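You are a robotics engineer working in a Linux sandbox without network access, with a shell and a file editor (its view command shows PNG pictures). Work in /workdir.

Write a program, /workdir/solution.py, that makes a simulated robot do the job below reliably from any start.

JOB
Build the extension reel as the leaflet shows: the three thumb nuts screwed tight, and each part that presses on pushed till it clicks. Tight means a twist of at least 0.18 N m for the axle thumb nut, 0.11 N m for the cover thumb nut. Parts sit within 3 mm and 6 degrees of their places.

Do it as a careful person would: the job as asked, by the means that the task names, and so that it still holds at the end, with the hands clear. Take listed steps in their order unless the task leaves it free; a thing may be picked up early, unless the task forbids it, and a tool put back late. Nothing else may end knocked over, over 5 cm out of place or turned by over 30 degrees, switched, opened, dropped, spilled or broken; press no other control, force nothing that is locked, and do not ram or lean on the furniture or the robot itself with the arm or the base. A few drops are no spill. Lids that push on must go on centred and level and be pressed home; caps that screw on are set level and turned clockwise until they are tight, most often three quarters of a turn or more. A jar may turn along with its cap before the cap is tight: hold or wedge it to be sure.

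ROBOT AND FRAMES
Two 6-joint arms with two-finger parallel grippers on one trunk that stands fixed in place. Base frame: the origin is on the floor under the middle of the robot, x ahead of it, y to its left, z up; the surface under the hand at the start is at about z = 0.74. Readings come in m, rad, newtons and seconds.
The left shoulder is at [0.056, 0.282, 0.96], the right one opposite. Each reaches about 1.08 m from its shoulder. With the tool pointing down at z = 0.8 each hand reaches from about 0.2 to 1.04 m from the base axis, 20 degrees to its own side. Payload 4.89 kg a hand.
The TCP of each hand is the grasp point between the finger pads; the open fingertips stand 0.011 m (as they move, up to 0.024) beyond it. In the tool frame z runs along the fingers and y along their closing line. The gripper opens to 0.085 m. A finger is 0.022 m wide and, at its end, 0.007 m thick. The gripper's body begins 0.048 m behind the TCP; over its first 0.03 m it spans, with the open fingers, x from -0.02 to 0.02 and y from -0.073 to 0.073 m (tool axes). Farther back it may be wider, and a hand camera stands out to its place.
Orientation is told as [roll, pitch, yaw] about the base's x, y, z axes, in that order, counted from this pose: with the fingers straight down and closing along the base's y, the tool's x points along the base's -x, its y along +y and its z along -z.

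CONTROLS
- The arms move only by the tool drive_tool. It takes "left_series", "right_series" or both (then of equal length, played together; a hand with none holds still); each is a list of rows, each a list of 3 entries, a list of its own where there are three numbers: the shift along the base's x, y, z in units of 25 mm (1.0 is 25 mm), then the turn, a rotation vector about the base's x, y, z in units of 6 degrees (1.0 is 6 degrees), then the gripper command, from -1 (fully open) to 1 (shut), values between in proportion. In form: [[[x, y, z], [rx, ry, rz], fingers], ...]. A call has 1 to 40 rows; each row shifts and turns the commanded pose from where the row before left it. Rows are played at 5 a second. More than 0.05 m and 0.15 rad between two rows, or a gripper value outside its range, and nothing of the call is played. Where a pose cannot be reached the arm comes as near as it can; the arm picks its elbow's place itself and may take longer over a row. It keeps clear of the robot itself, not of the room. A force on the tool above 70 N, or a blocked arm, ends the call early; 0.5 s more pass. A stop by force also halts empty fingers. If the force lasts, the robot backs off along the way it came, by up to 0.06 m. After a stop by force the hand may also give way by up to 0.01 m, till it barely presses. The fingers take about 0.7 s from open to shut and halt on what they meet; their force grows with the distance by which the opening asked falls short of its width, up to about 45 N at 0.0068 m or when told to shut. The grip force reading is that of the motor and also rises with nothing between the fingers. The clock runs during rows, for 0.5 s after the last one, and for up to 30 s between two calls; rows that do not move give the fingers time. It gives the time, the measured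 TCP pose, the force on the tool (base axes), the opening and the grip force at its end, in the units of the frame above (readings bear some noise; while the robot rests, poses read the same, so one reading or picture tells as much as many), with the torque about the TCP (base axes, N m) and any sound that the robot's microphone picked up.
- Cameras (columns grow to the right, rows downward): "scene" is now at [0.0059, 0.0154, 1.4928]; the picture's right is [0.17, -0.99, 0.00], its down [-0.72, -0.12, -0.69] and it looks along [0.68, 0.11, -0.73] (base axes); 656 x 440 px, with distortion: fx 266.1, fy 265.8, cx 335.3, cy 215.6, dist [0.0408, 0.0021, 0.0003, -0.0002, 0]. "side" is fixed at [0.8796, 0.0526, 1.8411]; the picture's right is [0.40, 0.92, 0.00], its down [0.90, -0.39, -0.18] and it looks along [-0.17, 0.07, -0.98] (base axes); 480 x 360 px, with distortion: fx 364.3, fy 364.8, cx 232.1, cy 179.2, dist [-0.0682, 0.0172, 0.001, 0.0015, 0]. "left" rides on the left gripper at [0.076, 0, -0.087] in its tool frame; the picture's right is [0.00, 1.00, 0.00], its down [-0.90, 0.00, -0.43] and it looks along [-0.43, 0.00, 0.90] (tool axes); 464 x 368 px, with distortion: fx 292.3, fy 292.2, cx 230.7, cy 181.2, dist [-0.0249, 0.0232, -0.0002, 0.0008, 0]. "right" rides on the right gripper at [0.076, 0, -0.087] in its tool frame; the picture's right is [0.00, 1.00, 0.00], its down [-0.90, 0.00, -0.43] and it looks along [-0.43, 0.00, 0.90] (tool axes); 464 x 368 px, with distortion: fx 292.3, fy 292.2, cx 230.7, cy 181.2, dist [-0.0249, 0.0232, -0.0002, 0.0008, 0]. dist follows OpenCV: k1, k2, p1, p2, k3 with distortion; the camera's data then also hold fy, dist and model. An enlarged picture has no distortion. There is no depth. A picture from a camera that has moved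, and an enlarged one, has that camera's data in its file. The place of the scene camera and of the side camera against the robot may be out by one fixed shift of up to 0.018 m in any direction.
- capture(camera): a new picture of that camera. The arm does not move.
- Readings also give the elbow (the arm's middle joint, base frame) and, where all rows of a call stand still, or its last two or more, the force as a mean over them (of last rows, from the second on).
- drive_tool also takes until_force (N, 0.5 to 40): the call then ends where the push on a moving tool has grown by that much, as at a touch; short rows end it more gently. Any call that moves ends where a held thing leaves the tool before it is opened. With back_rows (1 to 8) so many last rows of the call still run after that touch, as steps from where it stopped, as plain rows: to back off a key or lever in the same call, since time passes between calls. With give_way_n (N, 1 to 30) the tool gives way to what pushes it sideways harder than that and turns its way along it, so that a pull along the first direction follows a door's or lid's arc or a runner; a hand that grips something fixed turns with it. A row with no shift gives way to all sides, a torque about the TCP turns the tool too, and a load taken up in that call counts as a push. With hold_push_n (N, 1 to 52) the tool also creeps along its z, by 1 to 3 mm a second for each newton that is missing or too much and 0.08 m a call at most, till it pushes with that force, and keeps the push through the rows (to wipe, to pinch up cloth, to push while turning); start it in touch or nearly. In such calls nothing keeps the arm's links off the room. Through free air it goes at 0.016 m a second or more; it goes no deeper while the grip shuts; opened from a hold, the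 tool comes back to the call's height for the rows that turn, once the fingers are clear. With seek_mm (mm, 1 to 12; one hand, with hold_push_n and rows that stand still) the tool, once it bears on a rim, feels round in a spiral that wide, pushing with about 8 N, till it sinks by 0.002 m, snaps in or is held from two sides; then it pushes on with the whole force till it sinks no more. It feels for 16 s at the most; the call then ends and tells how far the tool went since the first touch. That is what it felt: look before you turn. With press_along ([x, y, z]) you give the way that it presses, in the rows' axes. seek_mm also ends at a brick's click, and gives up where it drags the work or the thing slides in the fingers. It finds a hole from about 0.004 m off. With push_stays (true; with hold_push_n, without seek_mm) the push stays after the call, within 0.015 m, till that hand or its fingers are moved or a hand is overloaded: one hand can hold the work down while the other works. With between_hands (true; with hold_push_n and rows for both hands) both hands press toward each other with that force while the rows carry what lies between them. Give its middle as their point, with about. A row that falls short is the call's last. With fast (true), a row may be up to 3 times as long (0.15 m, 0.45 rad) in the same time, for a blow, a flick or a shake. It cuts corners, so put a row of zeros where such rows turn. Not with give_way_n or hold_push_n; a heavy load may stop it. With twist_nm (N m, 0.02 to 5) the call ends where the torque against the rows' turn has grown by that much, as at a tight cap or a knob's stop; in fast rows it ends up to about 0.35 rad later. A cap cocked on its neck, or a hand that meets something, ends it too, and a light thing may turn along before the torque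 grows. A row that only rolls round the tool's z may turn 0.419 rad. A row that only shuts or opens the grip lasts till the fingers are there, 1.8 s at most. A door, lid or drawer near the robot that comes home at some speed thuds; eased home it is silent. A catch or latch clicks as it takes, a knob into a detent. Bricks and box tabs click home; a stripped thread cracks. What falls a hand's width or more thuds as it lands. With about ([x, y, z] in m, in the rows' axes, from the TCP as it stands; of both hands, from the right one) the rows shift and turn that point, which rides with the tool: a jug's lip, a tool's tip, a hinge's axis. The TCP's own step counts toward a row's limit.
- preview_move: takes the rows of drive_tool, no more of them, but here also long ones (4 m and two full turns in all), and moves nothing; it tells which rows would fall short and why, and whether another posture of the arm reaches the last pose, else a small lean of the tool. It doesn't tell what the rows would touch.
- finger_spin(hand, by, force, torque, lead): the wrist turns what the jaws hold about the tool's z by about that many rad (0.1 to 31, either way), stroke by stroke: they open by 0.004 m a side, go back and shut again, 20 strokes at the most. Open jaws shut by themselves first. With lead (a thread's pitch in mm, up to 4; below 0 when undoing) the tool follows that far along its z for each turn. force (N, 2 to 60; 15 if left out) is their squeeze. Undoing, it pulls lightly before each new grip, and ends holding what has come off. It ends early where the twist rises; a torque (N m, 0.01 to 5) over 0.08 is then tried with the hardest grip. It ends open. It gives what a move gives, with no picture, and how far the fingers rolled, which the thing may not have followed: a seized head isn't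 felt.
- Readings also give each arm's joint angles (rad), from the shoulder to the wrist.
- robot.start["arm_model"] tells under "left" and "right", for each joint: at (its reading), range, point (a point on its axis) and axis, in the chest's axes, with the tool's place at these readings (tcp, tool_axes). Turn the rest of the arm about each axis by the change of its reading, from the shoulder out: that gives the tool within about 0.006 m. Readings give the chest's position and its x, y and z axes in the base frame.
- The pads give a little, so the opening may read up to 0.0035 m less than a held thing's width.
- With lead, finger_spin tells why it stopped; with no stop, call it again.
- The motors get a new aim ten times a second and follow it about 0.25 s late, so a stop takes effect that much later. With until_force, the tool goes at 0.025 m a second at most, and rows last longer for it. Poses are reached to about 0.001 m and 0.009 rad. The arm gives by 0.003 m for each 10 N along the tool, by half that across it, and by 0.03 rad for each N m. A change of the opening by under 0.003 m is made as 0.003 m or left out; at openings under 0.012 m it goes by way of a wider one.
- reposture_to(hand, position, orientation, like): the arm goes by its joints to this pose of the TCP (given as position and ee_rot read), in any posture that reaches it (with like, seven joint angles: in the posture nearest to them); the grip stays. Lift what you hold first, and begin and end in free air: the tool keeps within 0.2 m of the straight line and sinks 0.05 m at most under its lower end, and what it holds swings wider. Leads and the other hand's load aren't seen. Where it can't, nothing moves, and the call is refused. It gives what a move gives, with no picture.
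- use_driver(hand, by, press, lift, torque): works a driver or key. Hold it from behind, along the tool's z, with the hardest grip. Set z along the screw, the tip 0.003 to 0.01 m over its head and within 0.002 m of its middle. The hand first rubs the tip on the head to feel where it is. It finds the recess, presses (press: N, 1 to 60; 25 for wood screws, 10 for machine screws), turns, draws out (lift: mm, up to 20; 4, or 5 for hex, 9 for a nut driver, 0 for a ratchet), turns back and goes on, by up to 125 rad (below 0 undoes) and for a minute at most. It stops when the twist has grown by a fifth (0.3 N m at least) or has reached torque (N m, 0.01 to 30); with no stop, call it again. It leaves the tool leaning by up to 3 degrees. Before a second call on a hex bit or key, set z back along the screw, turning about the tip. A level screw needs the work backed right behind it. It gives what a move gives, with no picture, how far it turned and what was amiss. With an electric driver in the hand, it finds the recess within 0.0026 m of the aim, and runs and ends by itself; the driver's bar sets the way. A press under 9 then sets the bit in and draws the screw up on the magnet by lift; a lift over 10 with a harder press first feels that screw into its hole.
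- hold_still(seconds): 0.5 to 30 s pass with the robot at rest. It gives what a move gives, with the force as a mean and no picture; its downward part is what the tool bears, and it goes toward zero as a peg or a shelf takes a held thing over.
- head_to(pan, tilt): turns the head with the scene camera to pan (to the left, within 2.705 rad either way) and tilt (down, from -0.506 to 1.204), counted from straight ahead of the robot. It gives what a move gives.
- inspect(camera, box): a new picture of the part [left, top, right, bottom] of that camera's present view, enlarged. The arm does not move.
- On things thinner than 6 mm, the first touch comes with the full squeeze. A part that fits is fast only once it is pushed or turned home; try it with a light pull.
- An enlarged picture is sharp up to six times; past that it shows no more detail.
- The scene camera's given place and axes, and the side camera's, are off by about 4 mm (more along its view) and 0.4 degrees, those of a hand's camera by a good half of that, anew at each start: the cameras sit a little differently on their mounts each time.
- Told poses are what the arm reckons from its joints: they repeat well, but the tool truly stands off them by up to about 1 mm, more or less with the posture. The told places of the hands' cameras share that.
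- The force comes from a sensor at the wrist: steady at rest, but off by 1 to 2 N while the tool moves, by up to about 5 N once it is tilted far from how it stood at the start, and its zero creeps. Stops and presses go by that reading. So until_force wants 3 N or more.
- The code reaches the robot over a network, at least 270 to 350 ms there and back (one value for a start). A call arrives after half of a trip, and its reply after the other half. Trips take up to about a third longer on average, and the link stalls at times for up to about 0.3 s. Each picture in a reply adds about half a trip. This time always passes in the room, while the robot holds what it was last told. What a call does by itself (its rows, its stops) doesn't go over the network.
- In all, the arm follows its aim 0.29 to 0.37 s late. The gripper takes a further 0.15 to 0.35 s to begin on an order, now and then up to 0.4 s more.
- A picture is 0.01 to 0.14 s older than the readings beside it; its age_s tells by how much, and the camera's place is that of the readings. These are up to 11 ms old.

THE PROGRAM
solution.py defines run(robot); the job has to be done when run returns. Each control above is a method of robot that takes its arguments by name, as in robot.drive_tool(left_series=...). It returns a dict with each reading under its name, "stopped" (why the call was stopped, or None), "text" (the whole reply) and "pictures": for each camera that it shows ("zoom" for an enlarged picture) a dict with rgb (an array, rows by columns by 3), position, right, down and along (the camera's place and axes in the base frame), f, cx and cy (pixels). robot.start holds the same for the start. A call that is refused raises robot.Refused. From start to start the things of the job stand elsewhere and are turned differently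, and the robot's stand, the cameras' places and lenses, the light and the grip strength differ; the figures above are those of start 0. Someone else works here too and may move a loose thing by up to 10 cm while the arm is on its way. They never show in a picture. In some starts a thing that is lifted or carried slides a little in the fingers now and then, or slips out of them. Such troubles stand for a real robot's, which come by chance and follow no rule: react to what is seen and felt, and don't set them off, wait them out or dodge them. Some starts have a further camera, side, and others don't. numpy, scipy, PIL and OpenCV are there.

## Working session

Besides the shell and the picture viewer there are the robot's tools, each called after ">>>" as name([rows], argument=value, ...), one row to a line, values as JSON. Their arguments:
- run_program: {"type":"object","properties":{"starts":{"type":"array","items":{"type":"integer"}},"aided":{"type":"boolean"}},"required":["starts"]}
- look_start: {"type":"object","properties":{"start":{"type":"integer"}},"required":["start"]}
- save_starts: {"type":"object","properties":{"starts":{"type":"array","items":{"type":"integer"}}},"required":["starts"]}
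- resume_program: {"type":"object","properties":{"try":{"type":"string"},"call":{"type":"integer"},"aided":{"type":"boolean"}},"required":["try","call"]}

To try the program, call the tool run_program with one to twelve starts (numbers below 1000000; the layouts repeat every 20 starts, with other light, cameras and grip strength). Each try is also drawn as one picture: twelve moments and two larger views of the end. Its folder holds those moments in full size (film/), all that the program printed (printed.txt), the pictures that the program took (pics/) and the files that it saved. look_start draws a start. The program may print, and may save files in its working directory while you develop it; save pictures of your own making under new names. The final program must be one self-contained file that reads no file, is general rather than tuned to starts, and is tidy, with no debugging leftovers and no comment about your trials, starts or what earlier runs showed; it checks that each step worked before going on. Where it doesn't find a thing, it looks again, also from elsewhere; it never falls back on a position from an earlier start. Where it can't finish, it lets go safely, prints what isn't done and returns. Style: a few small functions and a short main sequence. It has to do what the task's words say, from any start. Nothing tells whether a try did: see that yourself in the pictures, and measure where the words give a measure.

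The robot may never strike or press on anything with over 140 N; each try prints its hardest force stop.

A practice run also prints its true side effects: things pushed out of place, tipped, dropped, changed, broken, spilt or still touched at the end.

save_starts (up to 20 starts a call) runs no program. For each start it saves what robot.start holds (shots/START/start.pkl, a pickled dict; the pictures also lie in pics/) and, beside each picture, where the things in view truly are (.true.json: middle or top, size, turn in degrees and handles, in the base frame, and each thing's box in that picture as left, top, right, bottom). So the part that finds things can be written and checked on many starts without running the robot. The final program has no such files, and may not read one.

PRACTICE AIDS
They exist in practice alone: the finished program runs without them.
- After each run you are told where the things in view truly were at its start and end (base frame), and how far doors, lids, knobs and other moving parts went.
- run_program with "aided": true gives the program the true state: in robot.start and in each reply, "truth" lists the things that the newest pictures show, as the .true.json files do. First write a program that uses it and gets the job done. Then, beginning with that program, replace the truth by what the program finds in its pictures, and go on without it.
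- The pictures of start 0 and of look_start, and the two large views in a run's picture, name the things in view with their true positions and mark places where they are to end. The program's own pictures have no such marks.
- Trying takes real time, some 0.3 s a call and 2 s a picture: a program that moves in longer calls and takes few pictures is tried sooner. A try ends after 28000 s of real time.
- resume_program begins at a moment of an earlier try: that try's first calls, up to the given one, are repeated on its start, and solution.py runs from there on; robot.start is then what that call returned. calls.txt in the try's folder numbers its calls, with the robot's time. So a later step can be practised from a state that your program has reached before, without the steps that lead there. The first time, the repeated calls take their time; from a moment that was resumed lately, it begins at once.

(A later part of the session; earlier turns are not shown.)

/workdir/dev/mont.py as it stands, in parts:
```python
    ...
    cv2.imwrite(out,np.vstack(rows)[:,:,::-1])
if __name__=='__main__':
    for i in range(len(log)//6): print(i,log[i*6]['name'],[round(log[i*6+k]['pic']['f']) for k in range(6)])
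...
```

View /workdir/m.png

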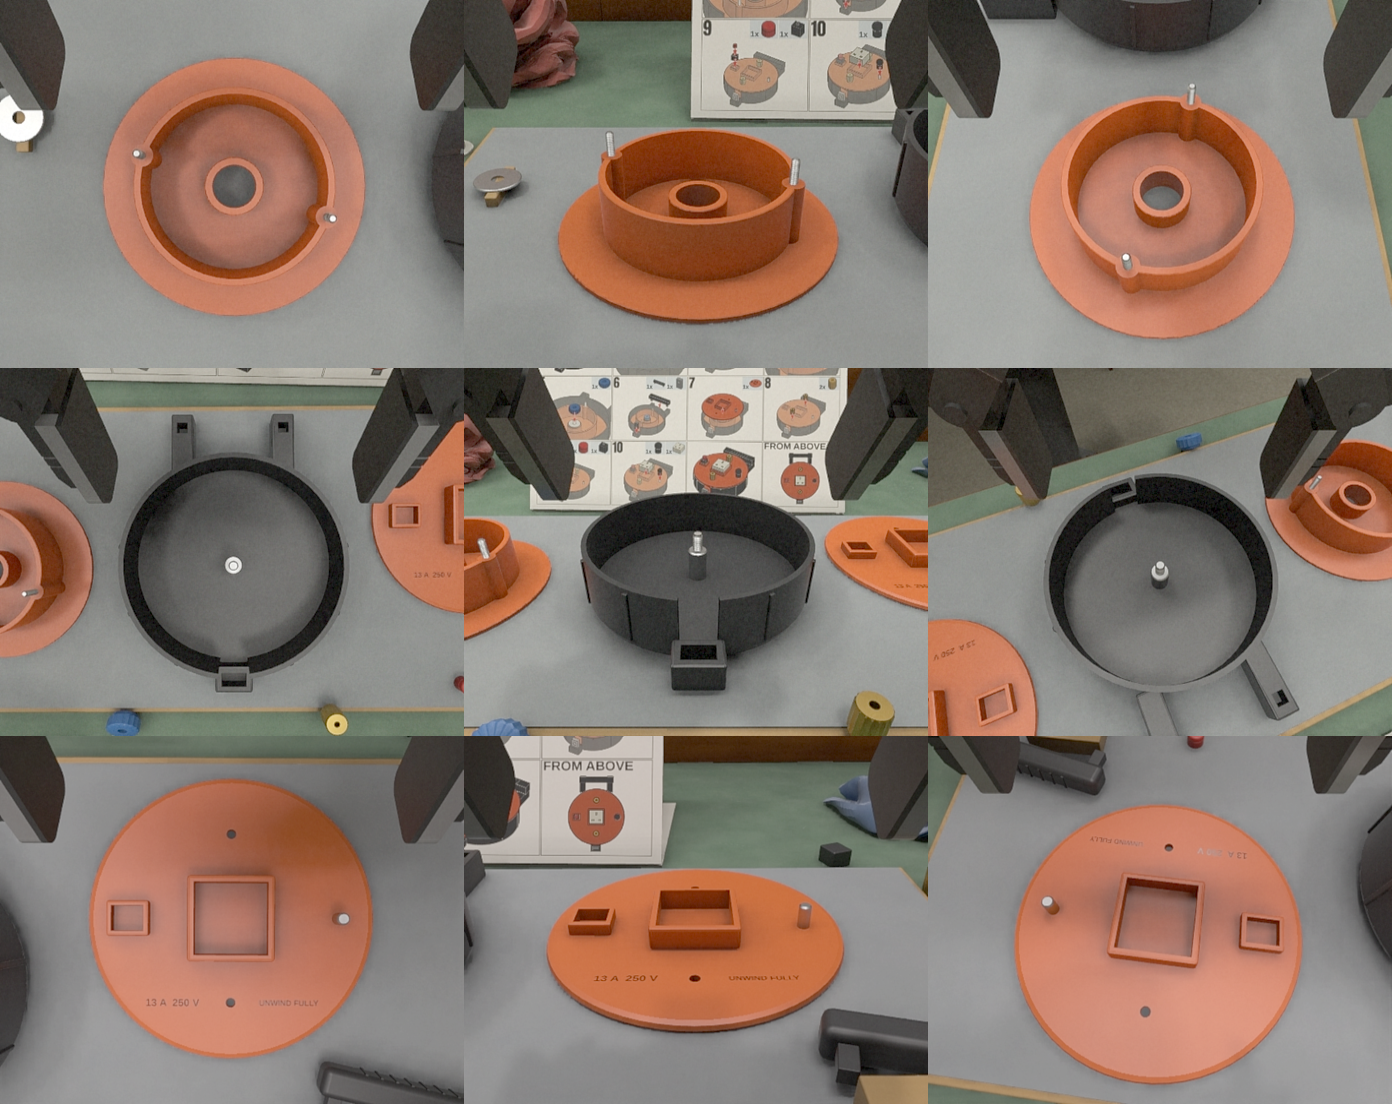

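View /workdir/runs/004_start0/film.png

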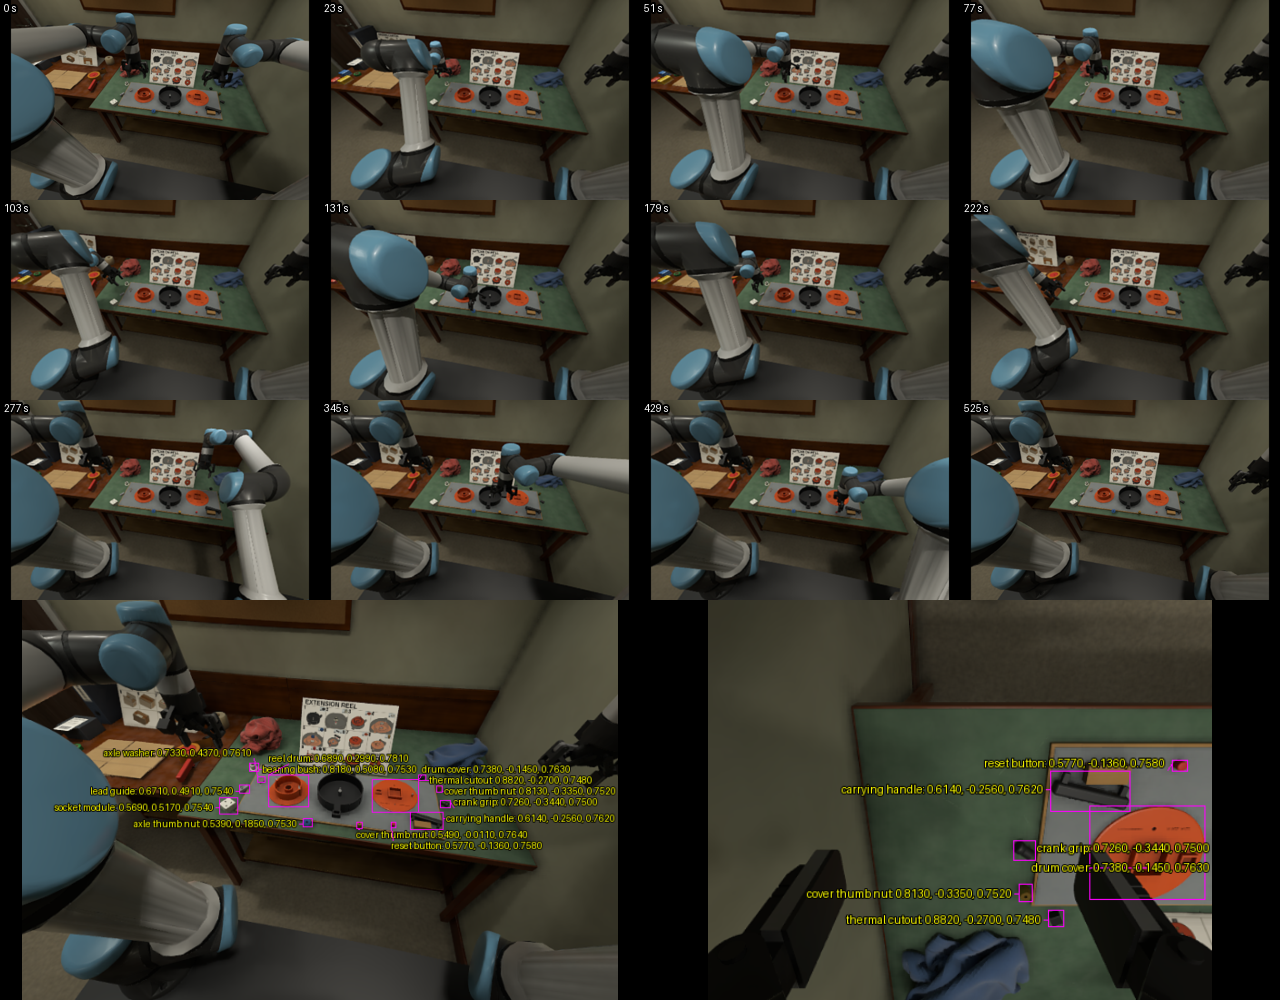

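```bash
cd /workdir; cat > dev/kin_test.py <<'E'
import pickle,numpy as np
from scipy.spatial.transform import Rotation as Rot
np.set_printoptions(precision=4,suppress=True)
def rv(v): return Rot.from_rotvec(v).as_matrix()
for s in (0,3):
  d=pickle.load(open(f'shots/{s}/start.pkl','rb'))
  for side in('left','right'):
    m=d['arm_model'][side]
    P=np.array(m['point']);A=np.array(m['axis']);t=np.array(m['tcp']);R=np.array(m['tool_axes']).T
    tgt=[0,0,0,np.pi/2,np.pi/2,np.pi/2,0]
    for i in range(7):
        if i==2: continue
        Q=rv(A[i]/np.linalg.norm(A[i])*(tgt[i]-m['at'][i])); o=P[i].copy()
        P[i:]=(P[i:]-o)@Q.T+o; A[i:]=A[i:]@Q.T; t=Q@(t-o)+o; R=Q@R
    if s==0: print(side); print(np.c_[P,A])
    print(t,R.ravel())
E
python3 dev/kin_test.py; python3 -c "
import pickle,numpy as np
from scipy.spatial.transform import Rotation as Rot
np.set_printoptions(precision=4,suppress=True)
for s in range(8):
    d=pickle.load(open(f'/workdir/shots/{s}/start.pkl','rb'))
    for side in('left','right'):
        p=d['pictures'][side];R=np.array(d['arm_model'][side]['tool_axes']).T
        print(s,side,R.T@(p['position']-d[side+'_position']),R.T@p['along'],R.T@p['right'],p['f'],p['cx'],p['cy'],p['rgb'].shape,d['pictures']['scene']['f'],d['pictures']['scene']['rgb'].shape)
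"
```

```text
left
[[ 0.06    0.42    0.      0.      0.     -1.    ]
 [ 0.06    0.282   0.      0.0001  1.     -0.    ]
 [ 0.06    0.282   0.      0.      0.      0.    ]
 [ 0.06    0.413   0.425   0.0001  1.      0.    ]
 [ 0.452   0.413   0.425  -0.0001 -1.      0.    ]
 [ 0.452   0.286   0.425   1.     -0.0001  0.0001]
 [ 0.552   0.286   0.325  -0.0001  0.      1.    ]]
[0.552 0.286 0.183] [-1.     -0.      0.0001 -0.      1.     -0.     -0.0001 -0.     -1.    ]
right
[[ 0.06   -0.42    0.      0.      0.      1.    ]
 [ 0.06   -0.282   0.     -0.0001  1.      0.    ]
 [ 0.06   -0.282   0.      0.      0.      0.    ]
 [ 0.06   -0.413   0.425  -0.0001  1.      0.    ]
 [ 0.452  -0.413   0.425   0.0001 -1.     -0.    ]
 [ 0.452  -0.286   0.425  -1.     -0.0001  0.0001]
 [ 0.552  -0.286   0.325  -0.0001 -0.0001 -1.    ]]
[ 0.552  -0.286   0.1829] [-1.     -0.0001 -0.0001 -0.0001  1.     -0.0001  0.0001 -0.0001 -1.    ]
[0.552  0.2861 0.1829] [-1.      0.      0.0001  0.      1.      0.0001 -0.0001  0.0001 -1.    ]
[ 0.552 -0.286  0.183] [-1.     -0.0001  0.0001 -0.0001  1.     -0.0001 -0.0001 -0.0001 -1.    ]
0 left [ 0.0765  0.0003 -0.0863] [-0.4299  0.0007  0.9029] [ 0.0002  1.     -0.0007] 292.3 230.7 181.2 (368, 464, 3) 266.1 (440, 656, 3)
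0 right [ 0.0745 -0.0003 -0.0867] [-0.4296  0.0007  0.903 ] [ 0.0003  1.     -0.0006] 292.3 230.7 181.2 (368, 464, 3) 266.1 (440, 656, 3)
1 left [ 0.075  -0.0001 -0.0858] [-0.4305  0.0012  0.9026] [ 0.0007  1.     -0.0011] 292.3 230.7 181.2 (368, 464, 3) 268.2 (440, 656, 3)
1 right [ 0.0766  0.0006 -0.0866] [-0.4302  0.0015  0.9027] [ 0.0007  1.     -0.0013] 292.3 230.7 181.2 (368, 464, 3) 268.2 (440, 656, 3)
2 left [ 0.075   0.0004 -0.0857] [-0.4309  0.0009  0.9024] [ 0.0011  1.     -0.0005] 292.3 230.7 181.2 (368, 464, 3) 300.3 (440, 656, 3)
2 right [ 0.0766 -0.0002 -0.0864] [-0.4312  0.0011  0.9023] [ 0.0011  1.     -0.0006] 292.3 230.7 181.2 (368, 464, 3) 300.3 (440, 656, 3)
3 left [ 0.0747  0.0002 -0.0858] [-0.4312  0.0001  0.9023] [ 0.0001  1.     -0.0001] 292.3 230.7 181.2 (368, 464, 3) 336.9 (440, 656, 3)
3 right [ 0.0767 -0.0002 -0.0863] [-0.4314  0.0002  0.9021] [ 0.0001  1.     -0.0001] 292.3 230.7 181.2 (368, 464, 3) 336.9 (440, 656, 3)
4 left [ 0.0755 -0.0007 -0.0859] [-0.431   0.0002  0.9023] [ 0.0002  1.     -0.0001] 292.3 230.7 181.2 (368, 464, 3) 297.0 (440, 656, 3)
4 right [ 0.0758  0.0007 -0.0866] [-0.431   0.      0.9024] [0.0003 1.     0.0002] 292.3 230.7 181.2 (368, 464, 3) 297.0 (440, 656, 3)
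5 left [ 0.0758 -0.0007 -0.0861] [-0.4299 -0.0007  0.9029] [-0.0005  1.      0.0006] 292.3 230.7 181.2 (368, 464, 3) 338.9 (440, 656, 3)
5 right [ 0.0759  0.0007 -0.0862] [-0.4301 -0.0008  0.9028] [-0.0008  1.      0.0006] 292.3 230.7 181.2 (368, 464, 3) 338.9 (440, 656, 3)
6 left [ 0.0757 -0.0007 -0.0857] [-0.4292  0.0003  0.9032] [-0.0001  1.     -0.0005] 292.3 230.7 181.2 (368, 464, 3) 279.7 (440, 656, 3)
6 right [ 0.076   0.001  -0.0862] [-0.4291  0.0005  0.9032] [-0.0002  1.     -0.0006] 292.3 230.7 181.2 (368, 464, 3) 279.7 (440, 656, 3)
7 left [ 0.0764  0.0004 -0.0857] [-0.431   0.0005  0.9024] [ 0.0004  1.     -0.0005] 292.3 230.7 181.2 (368, 464, 3) 246.7 (440, 656, 3)
7 right [ 0.0748 -0.0008 -0.0862] [-0.4309  0.0008  0.9025] [ 0.0004  1.     -0.0007] 292.3 230.7 181.2 (368, 464, 3) 246.7 (440, 656, 3)
```

```bash
cd /workdir; python3 -c "
import pickle,numpy as np
np.set_printoptions(precision=4,suppress=True,linewidth=200)
log,T=pickle.load(open('runs/004_start0/log.pkl','rb'))
for l in log[:12]+log[42:54]:
    p=l['pic'];R=l['R']
    print(l['side'],R.T@(p['position']-l['p']),R.T@p['along'],R.T@p['right'],np.array(l['q']))
"
```

```text
left [ 0.0754  0.0001 -0.0858] [-0.4278 -0.0001  0.9039] [0.0008 1.     0.0005] [-0.25   1.248  0.     0.302  1.122  1.676 -0.225]
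left [ 0.0773 -0.0002 -0.0866] [-0.4309  0.0016  0.9024] [ 0.0007  1.     -0.0015] [-0.405  0.597  0.     1.979  3.14   1.347 -0.34 ]
left [ 0.0756  0.0008 -0.0858] [-0.4309 -0.0002  0.9024] [-0.      1.      0.0002] [-0.291  0.801  0.     1.26   2.059  1.571  1.283]
left [ 0.0751 -0.0004 -0.0859] [-0.4305 -0.0002  0.9025] [0.0009 1.     0.0006] [-0.293  0.803  0.     1.257  2.058  1.573  3.061]
left [ 0.0749 -0.0003 -0.0859] [-0.4312  0.      0.9023] [0.0019 1.     0.0009] [-0.298  0.803  0.     1.257  2.056  1.564  3.056]
left [ 0.0759  0.0009 -0.086 ] [-0.4308  0.0013  0.9025] [-0.0006  1.     -0.0017] [-0.009  0.859  0.     1.26   2.122  2.176  1.569]
left [ 0.0761  0.     -0.0856] [-0.4308  0.0007  0.9024] [ 0.0002  1.     -0.0007] [-0.017  0.716  0.     0.981  1.262  1.576 -0.012]
left [ 0.0769  0.0001 -0.0866] [-0.4309  0.0004  0.9024] [-0.0002  1.     -0.0006] [-0.04   0.059  0.     2.499  3.154  1.55  -0.035]
left [ 0.0755  0.0005 -0.0861] [-0.431   0.0012  0.9024] [-0.0002  1.     -0.0014] [0.051 0.431 0.    1.552 1.984 1.573 1.62 ]
left [ 0.0755 -0.0004 -0.0861] [-0.4296 -0.0006  0.9031] [0.0011 1.     0.0012] [-0.096  0.393  0.     1.611  2.009  1.569 -1.66 ]
left [ 0.0763 -0.0005 -0.0862] [-0.4295 -0.0007  0.9032] [-0.0003  1.      0.0006] [-0.485  0.496  0.     1.581  1.772  1.051 -2.143]
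left [ 0.076  -0.0004 -0.0857] [-0.4307 -0.0014  0.9026] [0.0003 1.     0.0016] [-0.051  0.764  0.     1.058  1.23   1.538 -3.063]
right [ 0.0747 -0.0004 -0.087 ] [-0.4293  0.001   0.9032] [-0.0002  1.     -0.0012] [0.173 1.042 0.    0.433 1.038 1.503 0.155]
right [ 0.0752 -0.0001 -0.0862] [-0.4298  0.0011  0.903 ] [ 0.0002  1.     -0.001 ] [0.335 0.326 0.    2.203 3.101 1.751 0.284]
right [ 0.0759 -0.0011 -0.0867] [-0.4307  0.0009  0.9025] [ 0.0005  1.     -0.0008] [ 0.14   0.593  0.     1.351  1.946  1.569 -1.433]
right [ 0.0765  0.0002 -0.0865] [-0.4306 -0.0011  0.9026] [0.0006 1.     0.0014] [ 0.208  0.635  0.     1.279  1.911  1.573 -3.06 ]
right [ 0.0766  0.0005 -0.0865] [-0.4301 -0.0009  0.9027] [-0.0004  1.      0.0008] [ 0.213  0.637  0.     1.276  1.911  1.578 -3.061]
right [ 0.0761 -0.001  -0.0866] [-0.4317  0.0017  0.9019] [ 0.001   1.     -0.0013] [-0.225  0.579  0.     1.529  1.943  1.004 -1.899]
right [ 0.0747 -0.0004 -0.0868] [-0.4305  0.0013  0.9026] [ 0.0011  1.     -0.0009] [0.4   0.731 0.    1.272 1.597 1.401 0.361]
right [ 0.0752 -0.0003 -0.0861] [-0.4297  0.0022  0.9029] [ 0.0005  1.     -0.0022] [0.703 0.464 0.    2.152 3.087 1.943 0.618]
right [ 0.0757 -0.0009 -0.0865] [-0.4318  0.0001  0.902 ] [0.0005 1.     0.0002] [ 0.48   0.532  0.     1.716  2.248  1.564 -1.089]
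right [ 0.0752  0.0011 -0.0866] [-0.4289 -0.0015  0.9034] [-0.0003  1.      0.0015] [0.49  0.539 0.    1.705 2.246 1.573 2.051]
right [ 0.0756  0.0009 -0.0863] [-0.4288  0.0005  0.9034] [ 0.0007  1.     -0.0002] [0.737 0.874 0.    1.077 1.522 2.002 2.403]
right [ 0.0766  0.0007 -0.0867] [-0.4315 -0.0019  0.9021] [-0.0006  1.      0.0019] [0.543 0.881 0.    1.025 1.312 1.614 3.058]
```

```bash
cd /workdir; cat > dev/p1_geom.py <<'E'
"""Builds the extension reel: finds each part by its edges, stands it up if it lies, and fits it."""
import itertools

import cv2
import numpy as np
from scipy.spatial import ConvexHull

MM = 1e-3
X, Y, Z = np.eye(3)
DOWN = np.diag([-1.0, 1.0, -1.0])


# ---------------------------------------------------------------- poses

def unit(v):
    return np.asarray(v, float) / (np.linalg.norm(v) + 1e-12)


def turn(vector):
    return cv2.Rodrigues(np.asarray(vector, float))[0]


def turn_vector(rotation):
    return cv2.Rodrigues(np.ascontiguousarray(rotation))[0].ravel()


def turn_onto(a, b):
    """The least rotation that takes direction a to direction b."""
    axis = np.cross(a, b)
    if np.linalg.norm(axis) < 1e-9:
        return np.eye(3) if np.dot(a, b) > 0 else turn(np.pi * unit(np.cross(a, [0.6, 0.7, 0.4])))
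    return turn(unit(axis) * np.arctan2(np.linalg.norm(axis), np.dot(a, b)))


def pose(place=(0, 0, 0), rotation=np.eye(3)):
    result = np.eye(4)
    result[:3, :3], result[:3, 3] = rotation, place
    return result


def inverse(p):
    return pose(-p[:3, :3].T @ p[:3, 3], p[:3, :3].T)


def moved(p, points):
    return np.asarray(points) @ p[:3, :3].T + p[:3, 3]


def shifted(p, by):
    return pose(p[:3, 3] + by, p[:3, :3])


def nudged(p, step):
    """Pose p after a shift (first three numbers) and a turn about its own origin (last three)."""
    return pose(p[:3, 3] + step[:3], turn(step[3:6]) @ p[:3, :3])


def difference(a, b):
    """The step that nudges pose b into pose a."""
    return np.r_[a[:3, 3] - b[:3, 3], turn_vector(a[:3, :3] @ b[:3, :3].T)]


def tilt_of(p):
    return np.degrees(np.arccos(np.clip(p[2, 2], -1, 1)))


def yaw_of(p):
    return np.arctan2(p[1, 0] - p[0, 1], p[0, 0] + p[1, 1])


def levelled(p):
    return pose(p[:3, 3], turn(Z * yaw_of(p)))


# ---------------------------------------------------------------- shapes (given in mm)

def ring(radius, z, at=(0, 0)):
    angles = np.linspace(0, 2 * np.pi, 96 if radius > 25 else 48 if radius > 5 else 24, endpoint=False)
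    radius *= 1 + (np.pi / len(angles)) ** 2 / 3
    return np.c_[at[0] + radius * np.cos(angles), at[1] + radius * np.sin(angles), np.full(len(angles), z)] * MM


def lathe(*profile, at=(0, 0)):
    return np.vstack([ring(radius, z, at) for radius, z in profile])


def rounded(radius, z, fillet):
    """The profile of a top edge at (radius, z) that is rounded off."""
    return [(radius - fillet * (1 - np.cos(a)), z - fillet * (1 - np.sin(a))) for a in np.linspace(0, np.pi / 2, 5)]


def oblong(length, width, z, at=(0, 0)):
    return np.array([(at[0] + a * length / 2, at[1] + b * width / 2, z)
                     for a, b in ((1, 1), (-1, 1), (-1, -1), (1, -1))]) * MM


def block(length, width, foot, top, fillet=0.0, at=(0, 0)):
    corners = np.array(list(itertools.product((-1, 1), repeat=3)))
    ball = [unit(v) for v in itertools.product((0, 1), repeat=3) if any(v)] if fillet else [np.zeros(3)]
    half = np.array([length, width, top - foot]) / 2 - fillet
    return (np.vstack([corners * (half + fillet * v) for v in ball]) + [*at, (foot + top) / 2]) * MM


def faces_of(points):
    planes = ConvexHull(points).equations
    return planes[np.unique(np.round(planes, 4), axis=0, return_index=True)[1]]


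def crosses(faces, eye, points, slack=0.15 * MM):
    """Whether the line of sight from the eye to each point passes through a convex solid."""
    start = faces[:, :3] @ eye + faces[:, 3] + slack
    slope = (points - eye) @ faces[:, :3].T + 1e-12
    hit = -start / slope
    enter = np.where(slope < 0, hit, 0).max(1)
    leave = np.where(slope > 0, hit, 1).min(1)
    return enter < leave


class Shape:
    """Convex solids whose outlines show, and closed lines (holes, rims) that show from their open side."""

    def __init__(self, solids=(), lines=(), screens=()):
        self.solids, self.lines = list(solids), list(lines)
        self.faces = [faces_of(solid) for solid in [*solids, *screens]]
        self.points = np.vstack([*solids, *lines])
        self.middle = (self.points.min(0) + self.points.max(0)) / 2
        self.radius = np.linalg.norm(self.points - self.middle, axis=1).max()

    def edges(self, eye, spacing):
        """Points on the edges that show from the eye (own frame), and the edges' directions there."""
        sight = turn_onto(unit(self.middle - eye), Z)
        found = []
        for index, solid in enumerate(self.solids):
            seen = (solid - eye) @ sight.T
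            outline = solid[cv2.convexHull((seen[:, :2] / seen[:, 2:]).astype(np.float32), returnPoints=False).ravel()]
            found.append((*along(outline, spacing), index))
        for line in self.lines:
            if np.cross(line[1] - line[0], line[2] - line[1]) @ (eye - line[0]) > 0:
                found.append((*along(line, spacing), -1))
        points, ways = (np.vstack([f[k] for f in found] + [np.zeros((0, 3))]) for k in (0, 1))
        owner = np.concatenate([np.full(len(f[0]), f[2]) for f in found] + [[]])
        shows = np.ones(len(points), bool)
        for index, faces in enumerate(self.faces):
            other = shows & (owner != index)
            shows[other] = ~crosses(faces, eye, points[other])
        return points[shows], ways[shows]


def along(loop, spacing):
    steps = np.roll(loop, -1, axis=0) - loop
    lengths = np.linalg.norm(steps, axis=1) + 1e-12
    ends = np.cumsum(lengths)
    count = max(4, int(ends[-1] / spacing))
    at = (np.arange(count) + 0.5) * ends[-1] / count
    index = np.searchsorted(ends, at)
    ways = steps[index] / lengths[index, None]
    return loop[index] + ways * (at - ends[index] + lengths[index])[:, None], ways

E
cat > dev/measure.py <<'E'
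# dev tool: joint fit of dimensions, poses and camera mount on logged close-ups
import sys; sys.path.insert(0,'dev')
from p1_geom import *
import pickle
from scipy.optimize import least_squares
np.set_printoptions(precision=3,suppress=True,linewidth=200)
def campose(p):
    R=np.array([p['right'],p['down'],p['along']],float).T; u,_,v=np.linalg.svd(R); return pose(p['position'],u@v)
def proj(p,C,P):
    c=moved(inverse(C),P); return c[:,:2]/c[:,2:]*p['f']+[p['cx'],p['cy']]
def search(img,uv,n,R):
    t=np.c_[-n[:,1],n[:,0]]; s=np.arange(-R-2,R+2.01,0.5)
    prof=0
    for k in(-2,-1,0,1,2):
        q=(uv+k*t*1.2)[:,None]+s[None,:,None]*n[:,None]
        prof=prof+cv2.remap(img,q[...,0].astype('f4'),q[...,1].astype('f4'),cv2.INTER_LINEAR,borderMode=cv2.BORDER_REPLICATE)/5
    g=np.linalg.norm(prof[:,4:]-prof[:,:-4],axis=2); s=s[2:-2]
    pk=(g[:,1:-1]>=g[:,:-2])&(g[:,1:-1]>g[:,2:])
    w=pk*np.sqrt(g[:,1:-1])*np.exp(-0.5*(s[1:-1]/(R*0.8))**2)
    i=w.argmax(1)+1; r=np.arange(len(i)); a,b,c=g[r,i-1],g[r,i],g[r,i+1]
    off=s[i]+0.25*(a-c)/np.minimum(a-2*b+c,-1e-6)*(w.max(1)>0)
    ok=(w.max(1)>0)&(uv>3).all(1)&(uv<np.array(img.shape[1::-1])-4).all(1)
    return off,ok*b/(b+6)
def samples(sh,eye,sp):
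    P,W=sh.edges(eye,sp)
    V=np.vstack(sh.solids+sh.lines)
    return P,W
def overlay(p,C,sh,T,sc=1,gam=0.6):
    im=(255*(p['rgb']/255.)**gam).astype(np.uint8); im=cv2.resize(im,None,fx=sc,fy=sc,interpolation=cv2.INTER_CUBIC)
    eye=moved(inverse(T),C[:3,3]); P,W=sh.edges(eye,np.linalg.norm(eye)/p['f']*6/sc)
    for u,v in (proj(p,C,moved(T,P))+0.5)*sc-0.5:
        cv2.circle(im,(int(round(u*16)),int(round(v*16))),12,(255,0,255),-1,cv2.LINE_AA,4)
    return im
def fit(items,mounts,free_mount=False,ranges=(14,8,5,3,2,2),cam=lambda l:campose(l['pic']),pervw=0):
    """items: dict(make,dims,free,T,views,flat)"""
    for R in ranges:
        cols=0; rows=[]
        for it in items: it['c0']=cols; cols+=6+len(it['free'])
        mc={}
        for k in mounts: mc[k]=cols; cols+=6
        for it in items:
            for l in it['views']: l['vc']=cols; cols+=6 if pervw else 0; l.setdefault('dv',np.eye(4))
        Js=[];rs=[];ws=[];tag=[]
        for ii,it in enumerate(items):
            sh=it['make'](**it['dims']); T=it['T']; V=np.vstack(sh.solids+sh.lines)
            dV=[]
            for k in it['free']:
                s2=it['make'](**{**it['dims'],k:it['dims'][k]+0.01}); dV.append((np.vstack(s2.solids+s2.lines)-V)/0.01)
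            for l in it['views']:
                p=l['pic']; C=cam(l)@mounts[l['side']]@l['dv']
                img=l.setdefault('img',cv2.GaussianBlur(p['rgb'].astype('f4'),(0,0),0.7))
                eye=moved(inverse(T),C[:3,3]); P,W=sh.edges(eye,np.linalg.norm(eye)/p['f']*4)
                if not len(P): continue
                Pw=moved(T,P); uv=proj(p,C,Pw); t=proj(p,C,moved(T,P+W*1e-4))-uv; t/=np.linalg.norm(t,axis=1)[:,None]+1e-12; n=np.c_[t[:,1],-t[:,0]]
                off,w=search(img,uv,n,R)
                c=moved(inverse(C),Pw); gc=np.c_[n,-(n*c[:,:2]).sum(1)/c[:,2]]*p['f']/c[:,2:]; g=gc@C[:3,:3].T
                J=np.zeros((len(P),cols)); c0=it['c0']
                J[:,c0:c0+3]=g; J[:,c0+3:c0+6]=np.cross(Pw-T[:3,3],g)
                if dV:
                    d=V[None]-P[:,None]; a=(d*W[:,None]).sum(2); b=np.linalg.norm(d-a[...,None]*W[:,None],axis=2)
                    on=b<2e-7; i1=np.where(on&(a>=0),a,9).argmin(1); i0=np.where(on&(a<0),-a,9).argmin(1); r=np.arange(len(P))
                    f=(-a[r,i0]/(a[r,i1]-a[r,i0]+1e-12)).clip(0,1)[:,None]
                    for k,dv in enumerate(dV): J[:,c0+6+k]=(((dv[i0]*(1-f)+dv[i1]*f)@T[:3,:3].T)*g).sum(1)
                m=mc[l['side']]; J[:,m:m+3]=-gc; J[:,m+3:m+6]=-np.cross(c,gc)
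                if pervw: J[:,l['vc']:l['vc']+6]=J[:,m:m+6]
                Js.append(J);rs.append(off);ws.append(w);tag.append(np.full(len(P),ii))
        J=np.vstack(Js);r=np.concatenate(rs);w0=np.concatenate(ws);tag=np.concatenate(tag)
        pri=np.zeros(cols); pm=np.zeros(cols)
        for it in items:
            c0=it['c0']; pri[c0:c0+3]=1/0.002; pri[c0+3:c0+6]=1/0.05; pri[c0+6:c0+6+len(it['free'])]=1/0.3
            if it.get('flat'): pri[c0+3:c0+5]=1e5
            if it.get('round'): pass
            if 'z' in it: pri[c0+2]=it.get('zw',1e6); pm[c0+2]=it['z']-it['T'][2,3]
            for l in it['views']:
                if pervw: pri[l['vc']:l['vc']+6]=np.r_[[1/0.0001]*3,[1/0.0003]*3]/pervw; pm[l['vc']:l['vc']+6]=-difference(l['dv'],np.eye(4))
        for k in mounts: pri[mc[k]:mc[k]+6]=1/0.003 if free_mount else 1e9
        x=np.zeros(cols)
        for _ in range(6):
            e=r-J@x; w=w0/(1+(e/(0.25*R))**2)
            x=np.linalg.solve(J.T@(J*w[:,None])+np.diag(pri**2),J.T@(w*r)+pri**2*pm)
        for ii,it in enumerate(items):
            c0=it['c0']; it['T']=nudged(it['T'],x[c0:c0+6])
            for k,nm in enumerate(it['free']): it['dims'][nm]+=x[c0+6+k]
            it['med']=np.median(np.abs(e[(tag==ii)&(w0>0.3)]))
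            if pervw:
                for l in it['views']: l['dv']=l['dv']@nudged(np.eye(4),x[l['vc']:l['vc']+6])
        for k in mounts: mounts[k]=mounts[k]@nudged(np.eye(4),x[mc[k]:mc[k]+6])
    return np.median(np.abs(e[w0>0.3]))
def report(it):
    print(it['name'],'at',it['T'][:3,3]*1e3,'tilt %.1f yaw %.2f med %.2f'%(tilt_of(it['T']),np.degrees(yaw_of(it['T'])),it.get('med',0)),{k:round(float(v),2) for k,v in it['dims'].items()})
def sheet(its,mounts,out,ks=(0,1,2),sc=1,cam=lambda l:campose(l['pic'])):
    rows=[]
    for it in its:
        sh=it['make'](**it['dims'])
        rows.append(np.hstack([cv2.resize(overlay(it['views'][k]['pic'],cam(it['views'][k])@mounts[it['views'][k]['side']]@it['views'][k].get('dv',np.eye(4)),sh,it['T'],sc)[::-1,::-1],(int(464*sc),int(368*sc))) for k in ks]))
    cv2.imwrite(out,np.vstack(rows)[:,:,::-1])
E
cat > dev/m1.py <<'E'
import sys; sys.path.insert(0,'dev')
from measure import *
log,TR=pickle.load(open('runs/004_start0/log.pkl','rb'))
def item(i,make,dims,place,R=np.eye(3),**k):
    return dict(name=log[i*6]['name'],make=make,dims=dict(dims),free=list(dims),T=pose(place,R),views=log[i*6:i*6+6],**k)
def Rz(d): return turn(Z*np.radians(d))
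bush=lambda rf,hf,rb,hb,rt,h,ri: Shape([lathe((rf,0),(rf,hf)),lathe((rb,hf),(rb,hb)),lathe((rt,hb),(rt,h))],[ring(ri,h)])
washer=lambda r,h,ri: Shape([lathe((r,0),(r,h))],[ring(ri,h)])
drum=lambda rf,hf,ro,ri,hw,rh,rb,hh,s,rs,hs: Shape([lathe((rf,0),(rf,hf)),lathe((rs,hw),(rs,hs),at=(s,0)),lathe((rs,hw),(rs,hs),at=(-s,0))],[ring(ro,hw),ring(ri,hw),ring(rh,hh),ring(rb,hh)])
cover=lambda r,h,s,rh,po,pi,hp,cy,cxo,cyo,cxi,cyi,hc,py,rp,hpin: Shape([lathe((r,0),(r,h)),lathe((rp,h),(rp,hpin),at=(0,-py))],[ring(rh,h,(s,0)),ring(rh,h,(-s,0)),oblong(po,po,hp),oblong(pi,pi,hp),oblong(cxo,cyo,hc,(0,cy)),oblong(cxi,cyi,hc,(0,cy))])
its=[item(0,bush,dict(rf=18,hf=2.5,rb=12.7,hb=24,rt=12,h=27,ri=8.5),[.818,.508,.74],flat=1,z=.74),
item(2,washer,dict(r=15,h=2,ri=4.3),[.733,.437,.76],flat=1,z=.76),
item(1,drum,dict(rf=83,hf=3,ro=56,ri=52,hw=42,rh=17,rb=13,hh=25,s=55,rs=2.5,hs=58),[.689,.299,.752],Rz(162+90),flat=1,z=.752),
item(7,cover,dict(r=93,h=4,s=55,rh=3,po=54,pi=47,hp=16,cy=66,cxo=23,cyo=27,cxi=17,cyi=21,hc=12,py=70,rp=3,hpin=21),[.738,-.145,.752],flat=1,z=.752)]
mounts=dict(left=np.eye(4),right=np.eye(4))
if __name__=='__main__':
    print(fit(its,mounts,True,ranges=(20,14,14,8,8,5,5,3,3,2,2)))
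    for it in its: report(it)
    for k in mounts: print(k,difference(mounts[k],np.eye(4))*1e3)
    sheet(its,mounts,'m.png',sc=0.8,ks=(0,1,2,5))
E
python3 dev/m1.py
```

```text
0.330310671749211
bearing bush at [817.204 508.119 740.   ] tilt 0.0 yaw -2.35 med 0.61 {'rf': 18.88, 'hf': 1.87, 'rb': 12.93, 'hb': 23.47, 'rt': 11.5, 'h': 25.96, 'ri': 8.38}
axle washer at [732.32  436.945 760.   ] tilt 0.0 yaw 1.56 med 0.94 {'r': 15.36, 'h': 1.06, 'ri': 4.28}
reel drum at [688.227 299.189 752.   ] tilt 0.0 yaw -108.59 med 0.22 {'rf': 84.47, 'hf': 2.93, 'ro': 53.69, 'ri': 53.71, 'hw': 40.6, 'rh': 13.3, 'rb': 13.3, 'hh': 22.15, 's': 55.79, 'rs': 1.28, 'hs': 54.93}
drum cover at [ 738.587 -144.866  752.   ] tilt 0.0 yaw 0.09 med 0.22 {'r': 94.2, 'h': 2.63, 's': 56.68, 'rh': 2.98, 'po': 46.91, 'pi': 46.91, 'hp': 19.96, 'cy': 64.98, 'cxo': 16.64, 'cyo': 23.59, 'cxi': 16.64, 'cyi': 23.59, 'hc': 13.77, 'py': 70.23, 'rp': 3.44, 'hpin': 20.44}
left [ 1.02   0.676  0.524 -3.076  3.653  1.443]
right [-0.731  2.197  4.039  8.63   3.211 -3.675]
```

View /workdir/m.png

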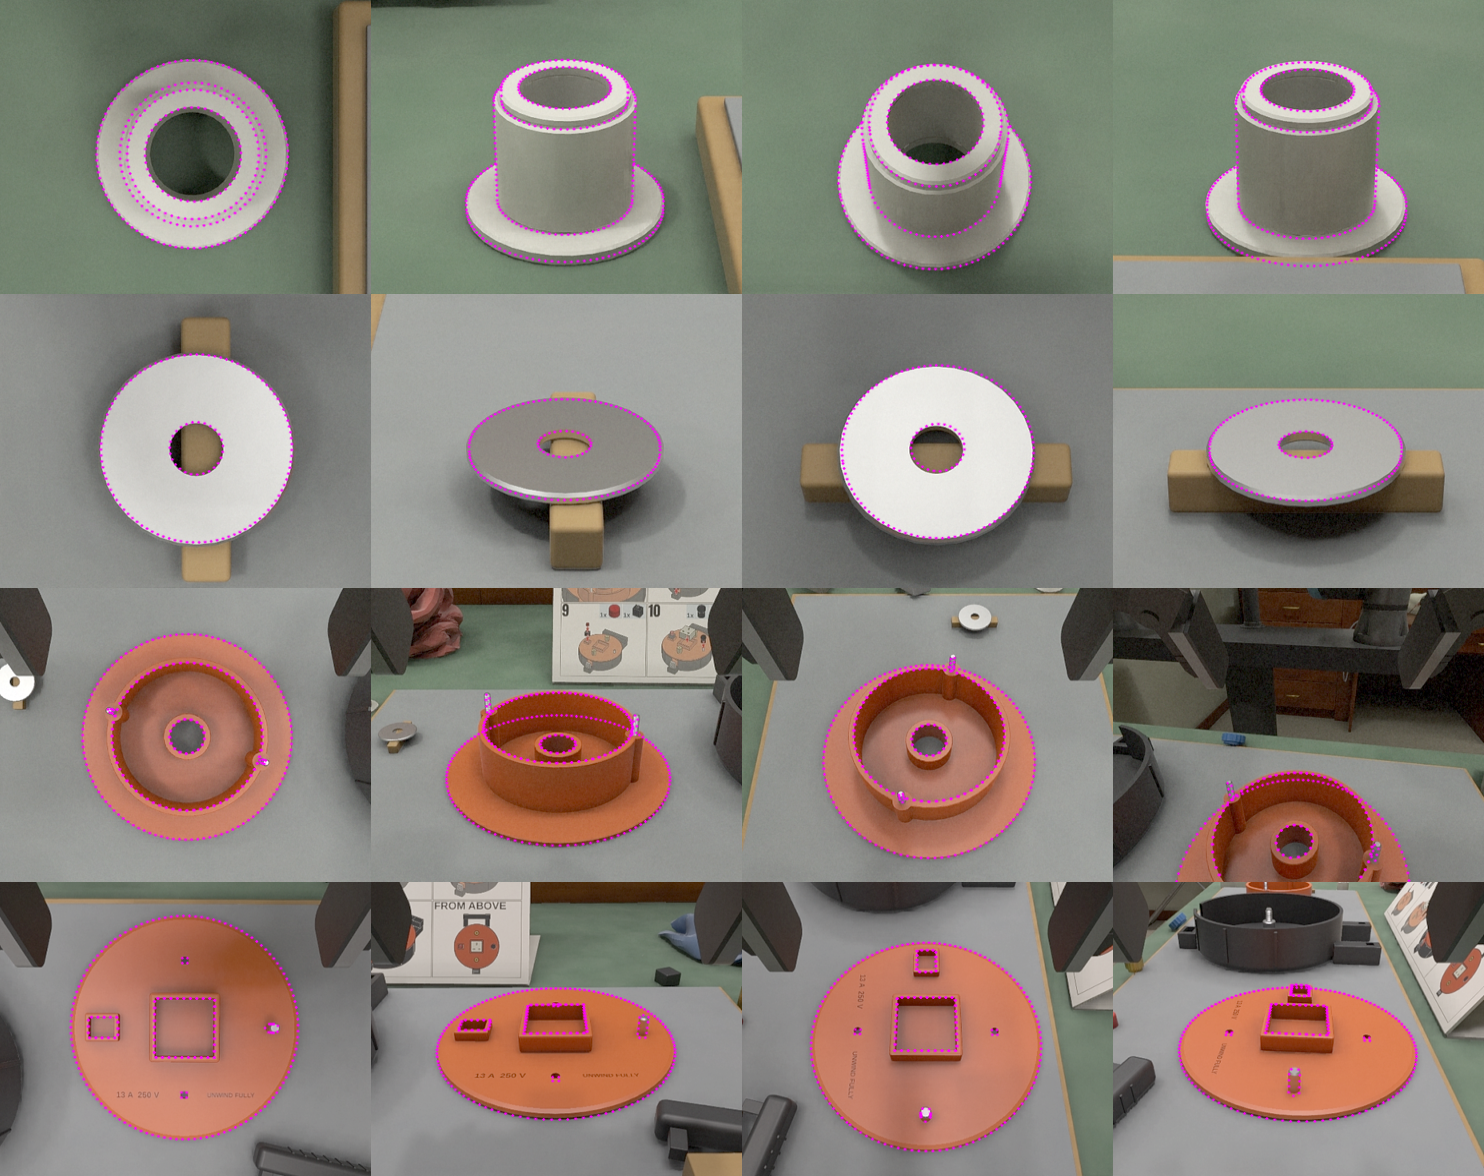

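```bash
cd /workdir; cat > dev/ortho.py <<'E'
import pickle,numpy as np,cv2,json,glob
def truth(s):
    seen={}
    for f in sorted(glob.glob(f'shots/{s}/pics/*.true.json')):
        for t in json.load(open(f))['things']: seen[(t['name'],tuple(t['centre']))]=t
    return list(seen.values())
if __name__=='__main__':
  acc=[]
  for s in range(20):
    d=pickle.load(open(f'shots/{s}/start.pkl','rb')); b=[t for t in truth(s) if 'board' in t['name']][0]['centre']
    p=d['pictures']['scene']
    xs,ys=np.meshgrid(np.arange(0.6,-0.4,-0.002),np.arange(1.0,-1.0,-0.002),indexing='ij')
    P=np.stack([xs+b[0],ys+b[1],0*xs+0.74],-1)-p['position']; z=P@p['along']; x=P@p['right']/z; y=P@p['down']/z
    r2=x*x+y*y; k=1+p['dist'][0]*r2+p['dist'][1]*r2*r2
    im=cv2.remap(p['rgb'],(x*k*p['f']+p['cx']).astype('f4'),(y*k*p['fy']+p['cy']).astype('f4'),cv2.INTER_LINEAR); acc.append(im)
  m=np.median(acc,0); m=(255*(m/255)**0.6).astype(np.uint8)
  for i in range(0,1000,50): cv2.line(m,(i,0),(i,500),(255,255,255) if i==500 else (120,120,160),1); cv2.putText(m,'%.1f'%(1-i*0.002),(i+2,495),0,0.35,(255,255,0))
  for i in range(0,500,50): cv2.line(m,(0,i),(1000,i),(255,255,255) if i==300 else (120,120,160),1); cv2.putText(m,'%.1f'%(0.6-i*0.002),(2,i+12),0,0.35,(255,255,0))
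  cv2.imwrite('m.png',m[:,:,::-1])
E
python3 dev/ortho.py
```

```text
(no output)
```

View /workdir/m.png

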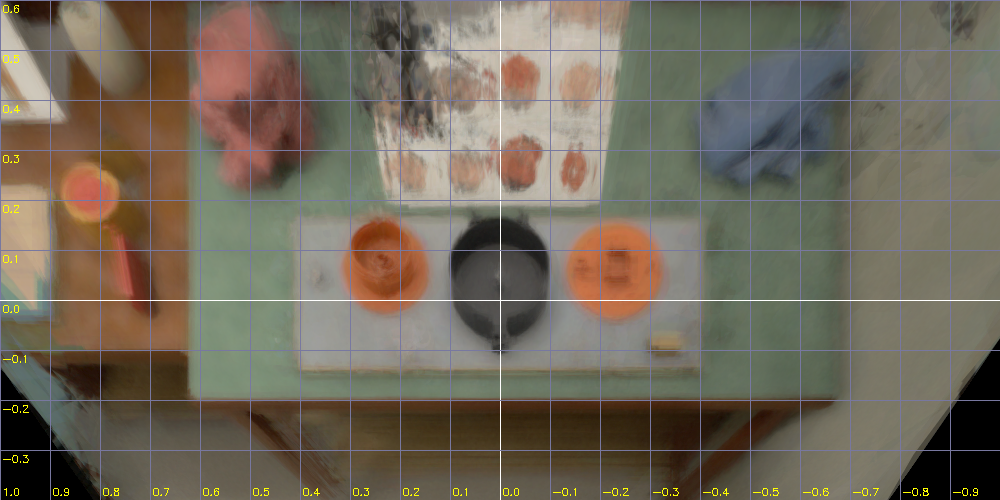

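```bash
cd /workdir; cat > dev/p2_kin.py <<'E'

# ---------------------------------------------------------------- the arms' geometry

PAN_AXIS = np.array([0.06, 0.42, 0.96])
UPPER_ARM, FOREARM, SIDESTEP, WRIST, HAND = 0.425, 0.392, 0.134, 0.100, 0.242
JOINT_LOW = np.array([-1.3, -0.9, 0.30, -0.9, 0.30, -2.95])
JOINT_HIGH = np.array([1.6, 1.6, 2.65, 4.0, 2.84, 2.95])
CAMERA = pose([0.0757, 0, -0.0863], turn(Y * -0.4451) @ turn(Z * np.pi / 2))
MIRROR = {"left": np.eye(4), "right": np.diag([1.0, -1.0, 1.0, 1.0])}


def posture(side, hands):
    """For a stack of hand poses: joint angles (NaN where out of reach), and points along the arm."""
    hands = MIRROR[side] @ np.reshape(hands, (-1, 4, 4)) @ MIRROR[side]
    fingers = hands[:, :3, 2]
    knuckle = hands[:, :3, 3] - HAND * fingers - PAN_AXIS
    with np.errstate(invalid="ignore"):
        pan = -np.arctan2(knuckle[:, 1], knuckle[:, 0]) - np.arcsin(SIDESTEP / np.hypot(*knuckle[:, :2].T))
        ahead, aside = np.c_[np.cos(pan), -np.sin(pan), 0 * pan], np.c_[np.sin(pan), np.cos(pan), 0 * pan]
        link = np.cross(fingers, aside)
        link /= np.linalg.norm(link, axis=1)[:, None]
        wrist = knuckle - WRIST * link
        out, up = (wrist * ahead).sum(1), wrist[:, 2]
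        elbow = np.arccos((out ** 2 + up ** 2 - UPPER_ARM ** 2 - FOREARM ** 2) / (2 * UPPER_ARM * FOREARM))
    lift = np.arctan2(out, up) - np.arctan2(FOREARM * np.sin(elbow), UPPER_ARM + FOREARM * np.cos(elbow))
    pitch = lift + elbow - np.arctan2(-link[:, 2], (link * ahead).sum(1))
    lean = np.arccos(-(fingers * aside).sum(1))
    roll = np.arctan2((hands[:, :3, 1] * link).sum(1), -(hands[:, :3, 0] * link).sum(1))
    angles = np.c_[pan, lift, elbow, pitch, lean, roll]
    angles[~((angles > JOINT_LOW) & (angles < JOINT_HIGH)).all(1)] = np.nan
    bend = UPPER_ARM * (np.sin(lift)[:, None] * ahead + np.cos(lift)[:, None] * Z)
    motor = wrist + SIDESTEP * aside
    bones = np.stack([bend, (bend + motor) / 2, motor, wrist, knuckle, knuckle + 0.07 * fingers], axis=1)
    return angles, (bones + PAN_AXIS) * MIRROR[side].diagonal()[:3]


def hand_rotation(side, angles):
    pan, lift, elbow, pitch, lean, roll = angles
    rotation = turn(-Z * pan) @ turn(Y * (lift + elbow - pitch)) @ turn(X * (lean - np.pi / 2)) @ turn(Z * roll) @ DOWN
    return MIRROR[side][:3, :3] @ rotation @ MIRROR[side][:3, :3]

E
cat > dev/t.py <<'E'
import sys; sys.path.insert(0,'dev')
exec(open('dev/p1_geom.py').read()+open('dev/p2_kin.py').read())
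import pickle
np.set_printoptions(precision=3,suppress=True,linewidth=200)
log,T=pickle.load(open('runs/004_start0/log.pkl','rb'))
print(CAMERA)
for i in list(range(0,12))+[47,53,59,65,77,83]:
    l=log[i]; q=np.delete(l['q'],2)
    a,b=posture(l['side'],pose(l['p'],l['R']))
    print(l['side'],q,a[0]-q,np.abs(hand_rotation(l['side'],q)-l['R']).max().round(3), b[0,:,1] if i>40 else '')
E
python3 dev/t.py
```

```text
[[ 0.    -0.903 -0.431  0.076]
 [ 1.     0.     0.     0.   ]
 [ 0.    -0.431  0.903 -0.086]
 [ 0.     0.     0.     1.   ]]
left [-0.25   1.248  0.302  1.122  1.676 -0.225] [nan nan nan nan nan nan] 0.002 
left [-0.405  0.597  1.979  3.14   1.347 -0.34 ] [-0.     0.    -0.002 -0.004  0.     0.682] 0.002 
left [-0.291  0.801  1.26   2.059  1.571  1.283] [-0.     0.    -0.001 -0.001  0.    -2.566] 0.0 
left [-0.293  0.803  1.257  2.058  1.573  3.061] [nan nan nan nan nan nan] 0.001 
left [-0.298  0.803  1.257  2.056  1.564  3.056] [nan nan nan nan nan nan] 0.002 
left [-0.009  0.859  1.26   2.122  2.176  1.569] [ 0.001 -0.     0.     0.003  0.001 -3.139] 0.003 
left [-0.017  0.716  0.981  1.262  1.576 -0.012] [-0.001  0.001 -0.001 -0.001  0.     0.024] 0.0 
left [-0.04   0.059  2.499  3.154  1.55  -0.035] [ 0.001  0.     0.    -0.001 -0.     0.069] 0.001 
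left [0.051 0.431 1.552 1.984 1.573 1.62 ] [-0.     0.     0.002  0.003 -0.    -3.24 ] 0.001 
left [-0.096  0.393  1.611  2.009  1.569 -1.66 ] [ 0.    -0.001  0.002  0.001 -0.001  3.322] 0.002 
left [-0.485  0.496  1.581  1.772  1.051 -2.143] [ 0.     0.     0.002  0.    -0.001  4.285] 0.002 
left [-0.051  0.764  1.058  1.23   1.538 -3.063] [nan nan nan nan nan nan] 0.002 
right [-0.225  0.579  1.529  1.943  1.004 -1.899] [-0.     0.001  0.001  0.001 -0.     3.796] 0.003 [-0.472 -0.509 -0.547 -0.416 -0.438 -0.4  ]
right [0.543 0.881 1.025 1.312 1.614 3.058] [nan nan nan nan nan nan] 0.003 [-0.251 -0.155 -0.06   0.055  0.098  0.075]
right [-0.19   0.838  1.168  1.834  1.325 -2.546] [-0.     0.    -0.001  0.     0.001  5.091] 0.001 [-0.48  -0.513 -0.547 -0.415 -0.434 -0.415]
right [-0.161  1.014  0.88   1.716  1.103 -2.103] [ 0.001  0.    -0.001 -0.    -0.     4.205] 0.0 [-0.478 -0.507 -0.537 -0.405 -0.42  -0.387]
right [-0.204  0.654  1.517  1.993  1.319 -2.538] [ 0.     0.001 -0.001 -0.003  0.001  5.076] 0.002 [-0.472 -0.505 -0.538 -0.407 -0.427 -0.407]
right [0.106 0.66  1.293 1.353 1.618 3.065] [nan nan nan nan nan nan] 0.002 [-0.393 -0.373 -0.354 -0.221 -0.212 -0.22 ]
```

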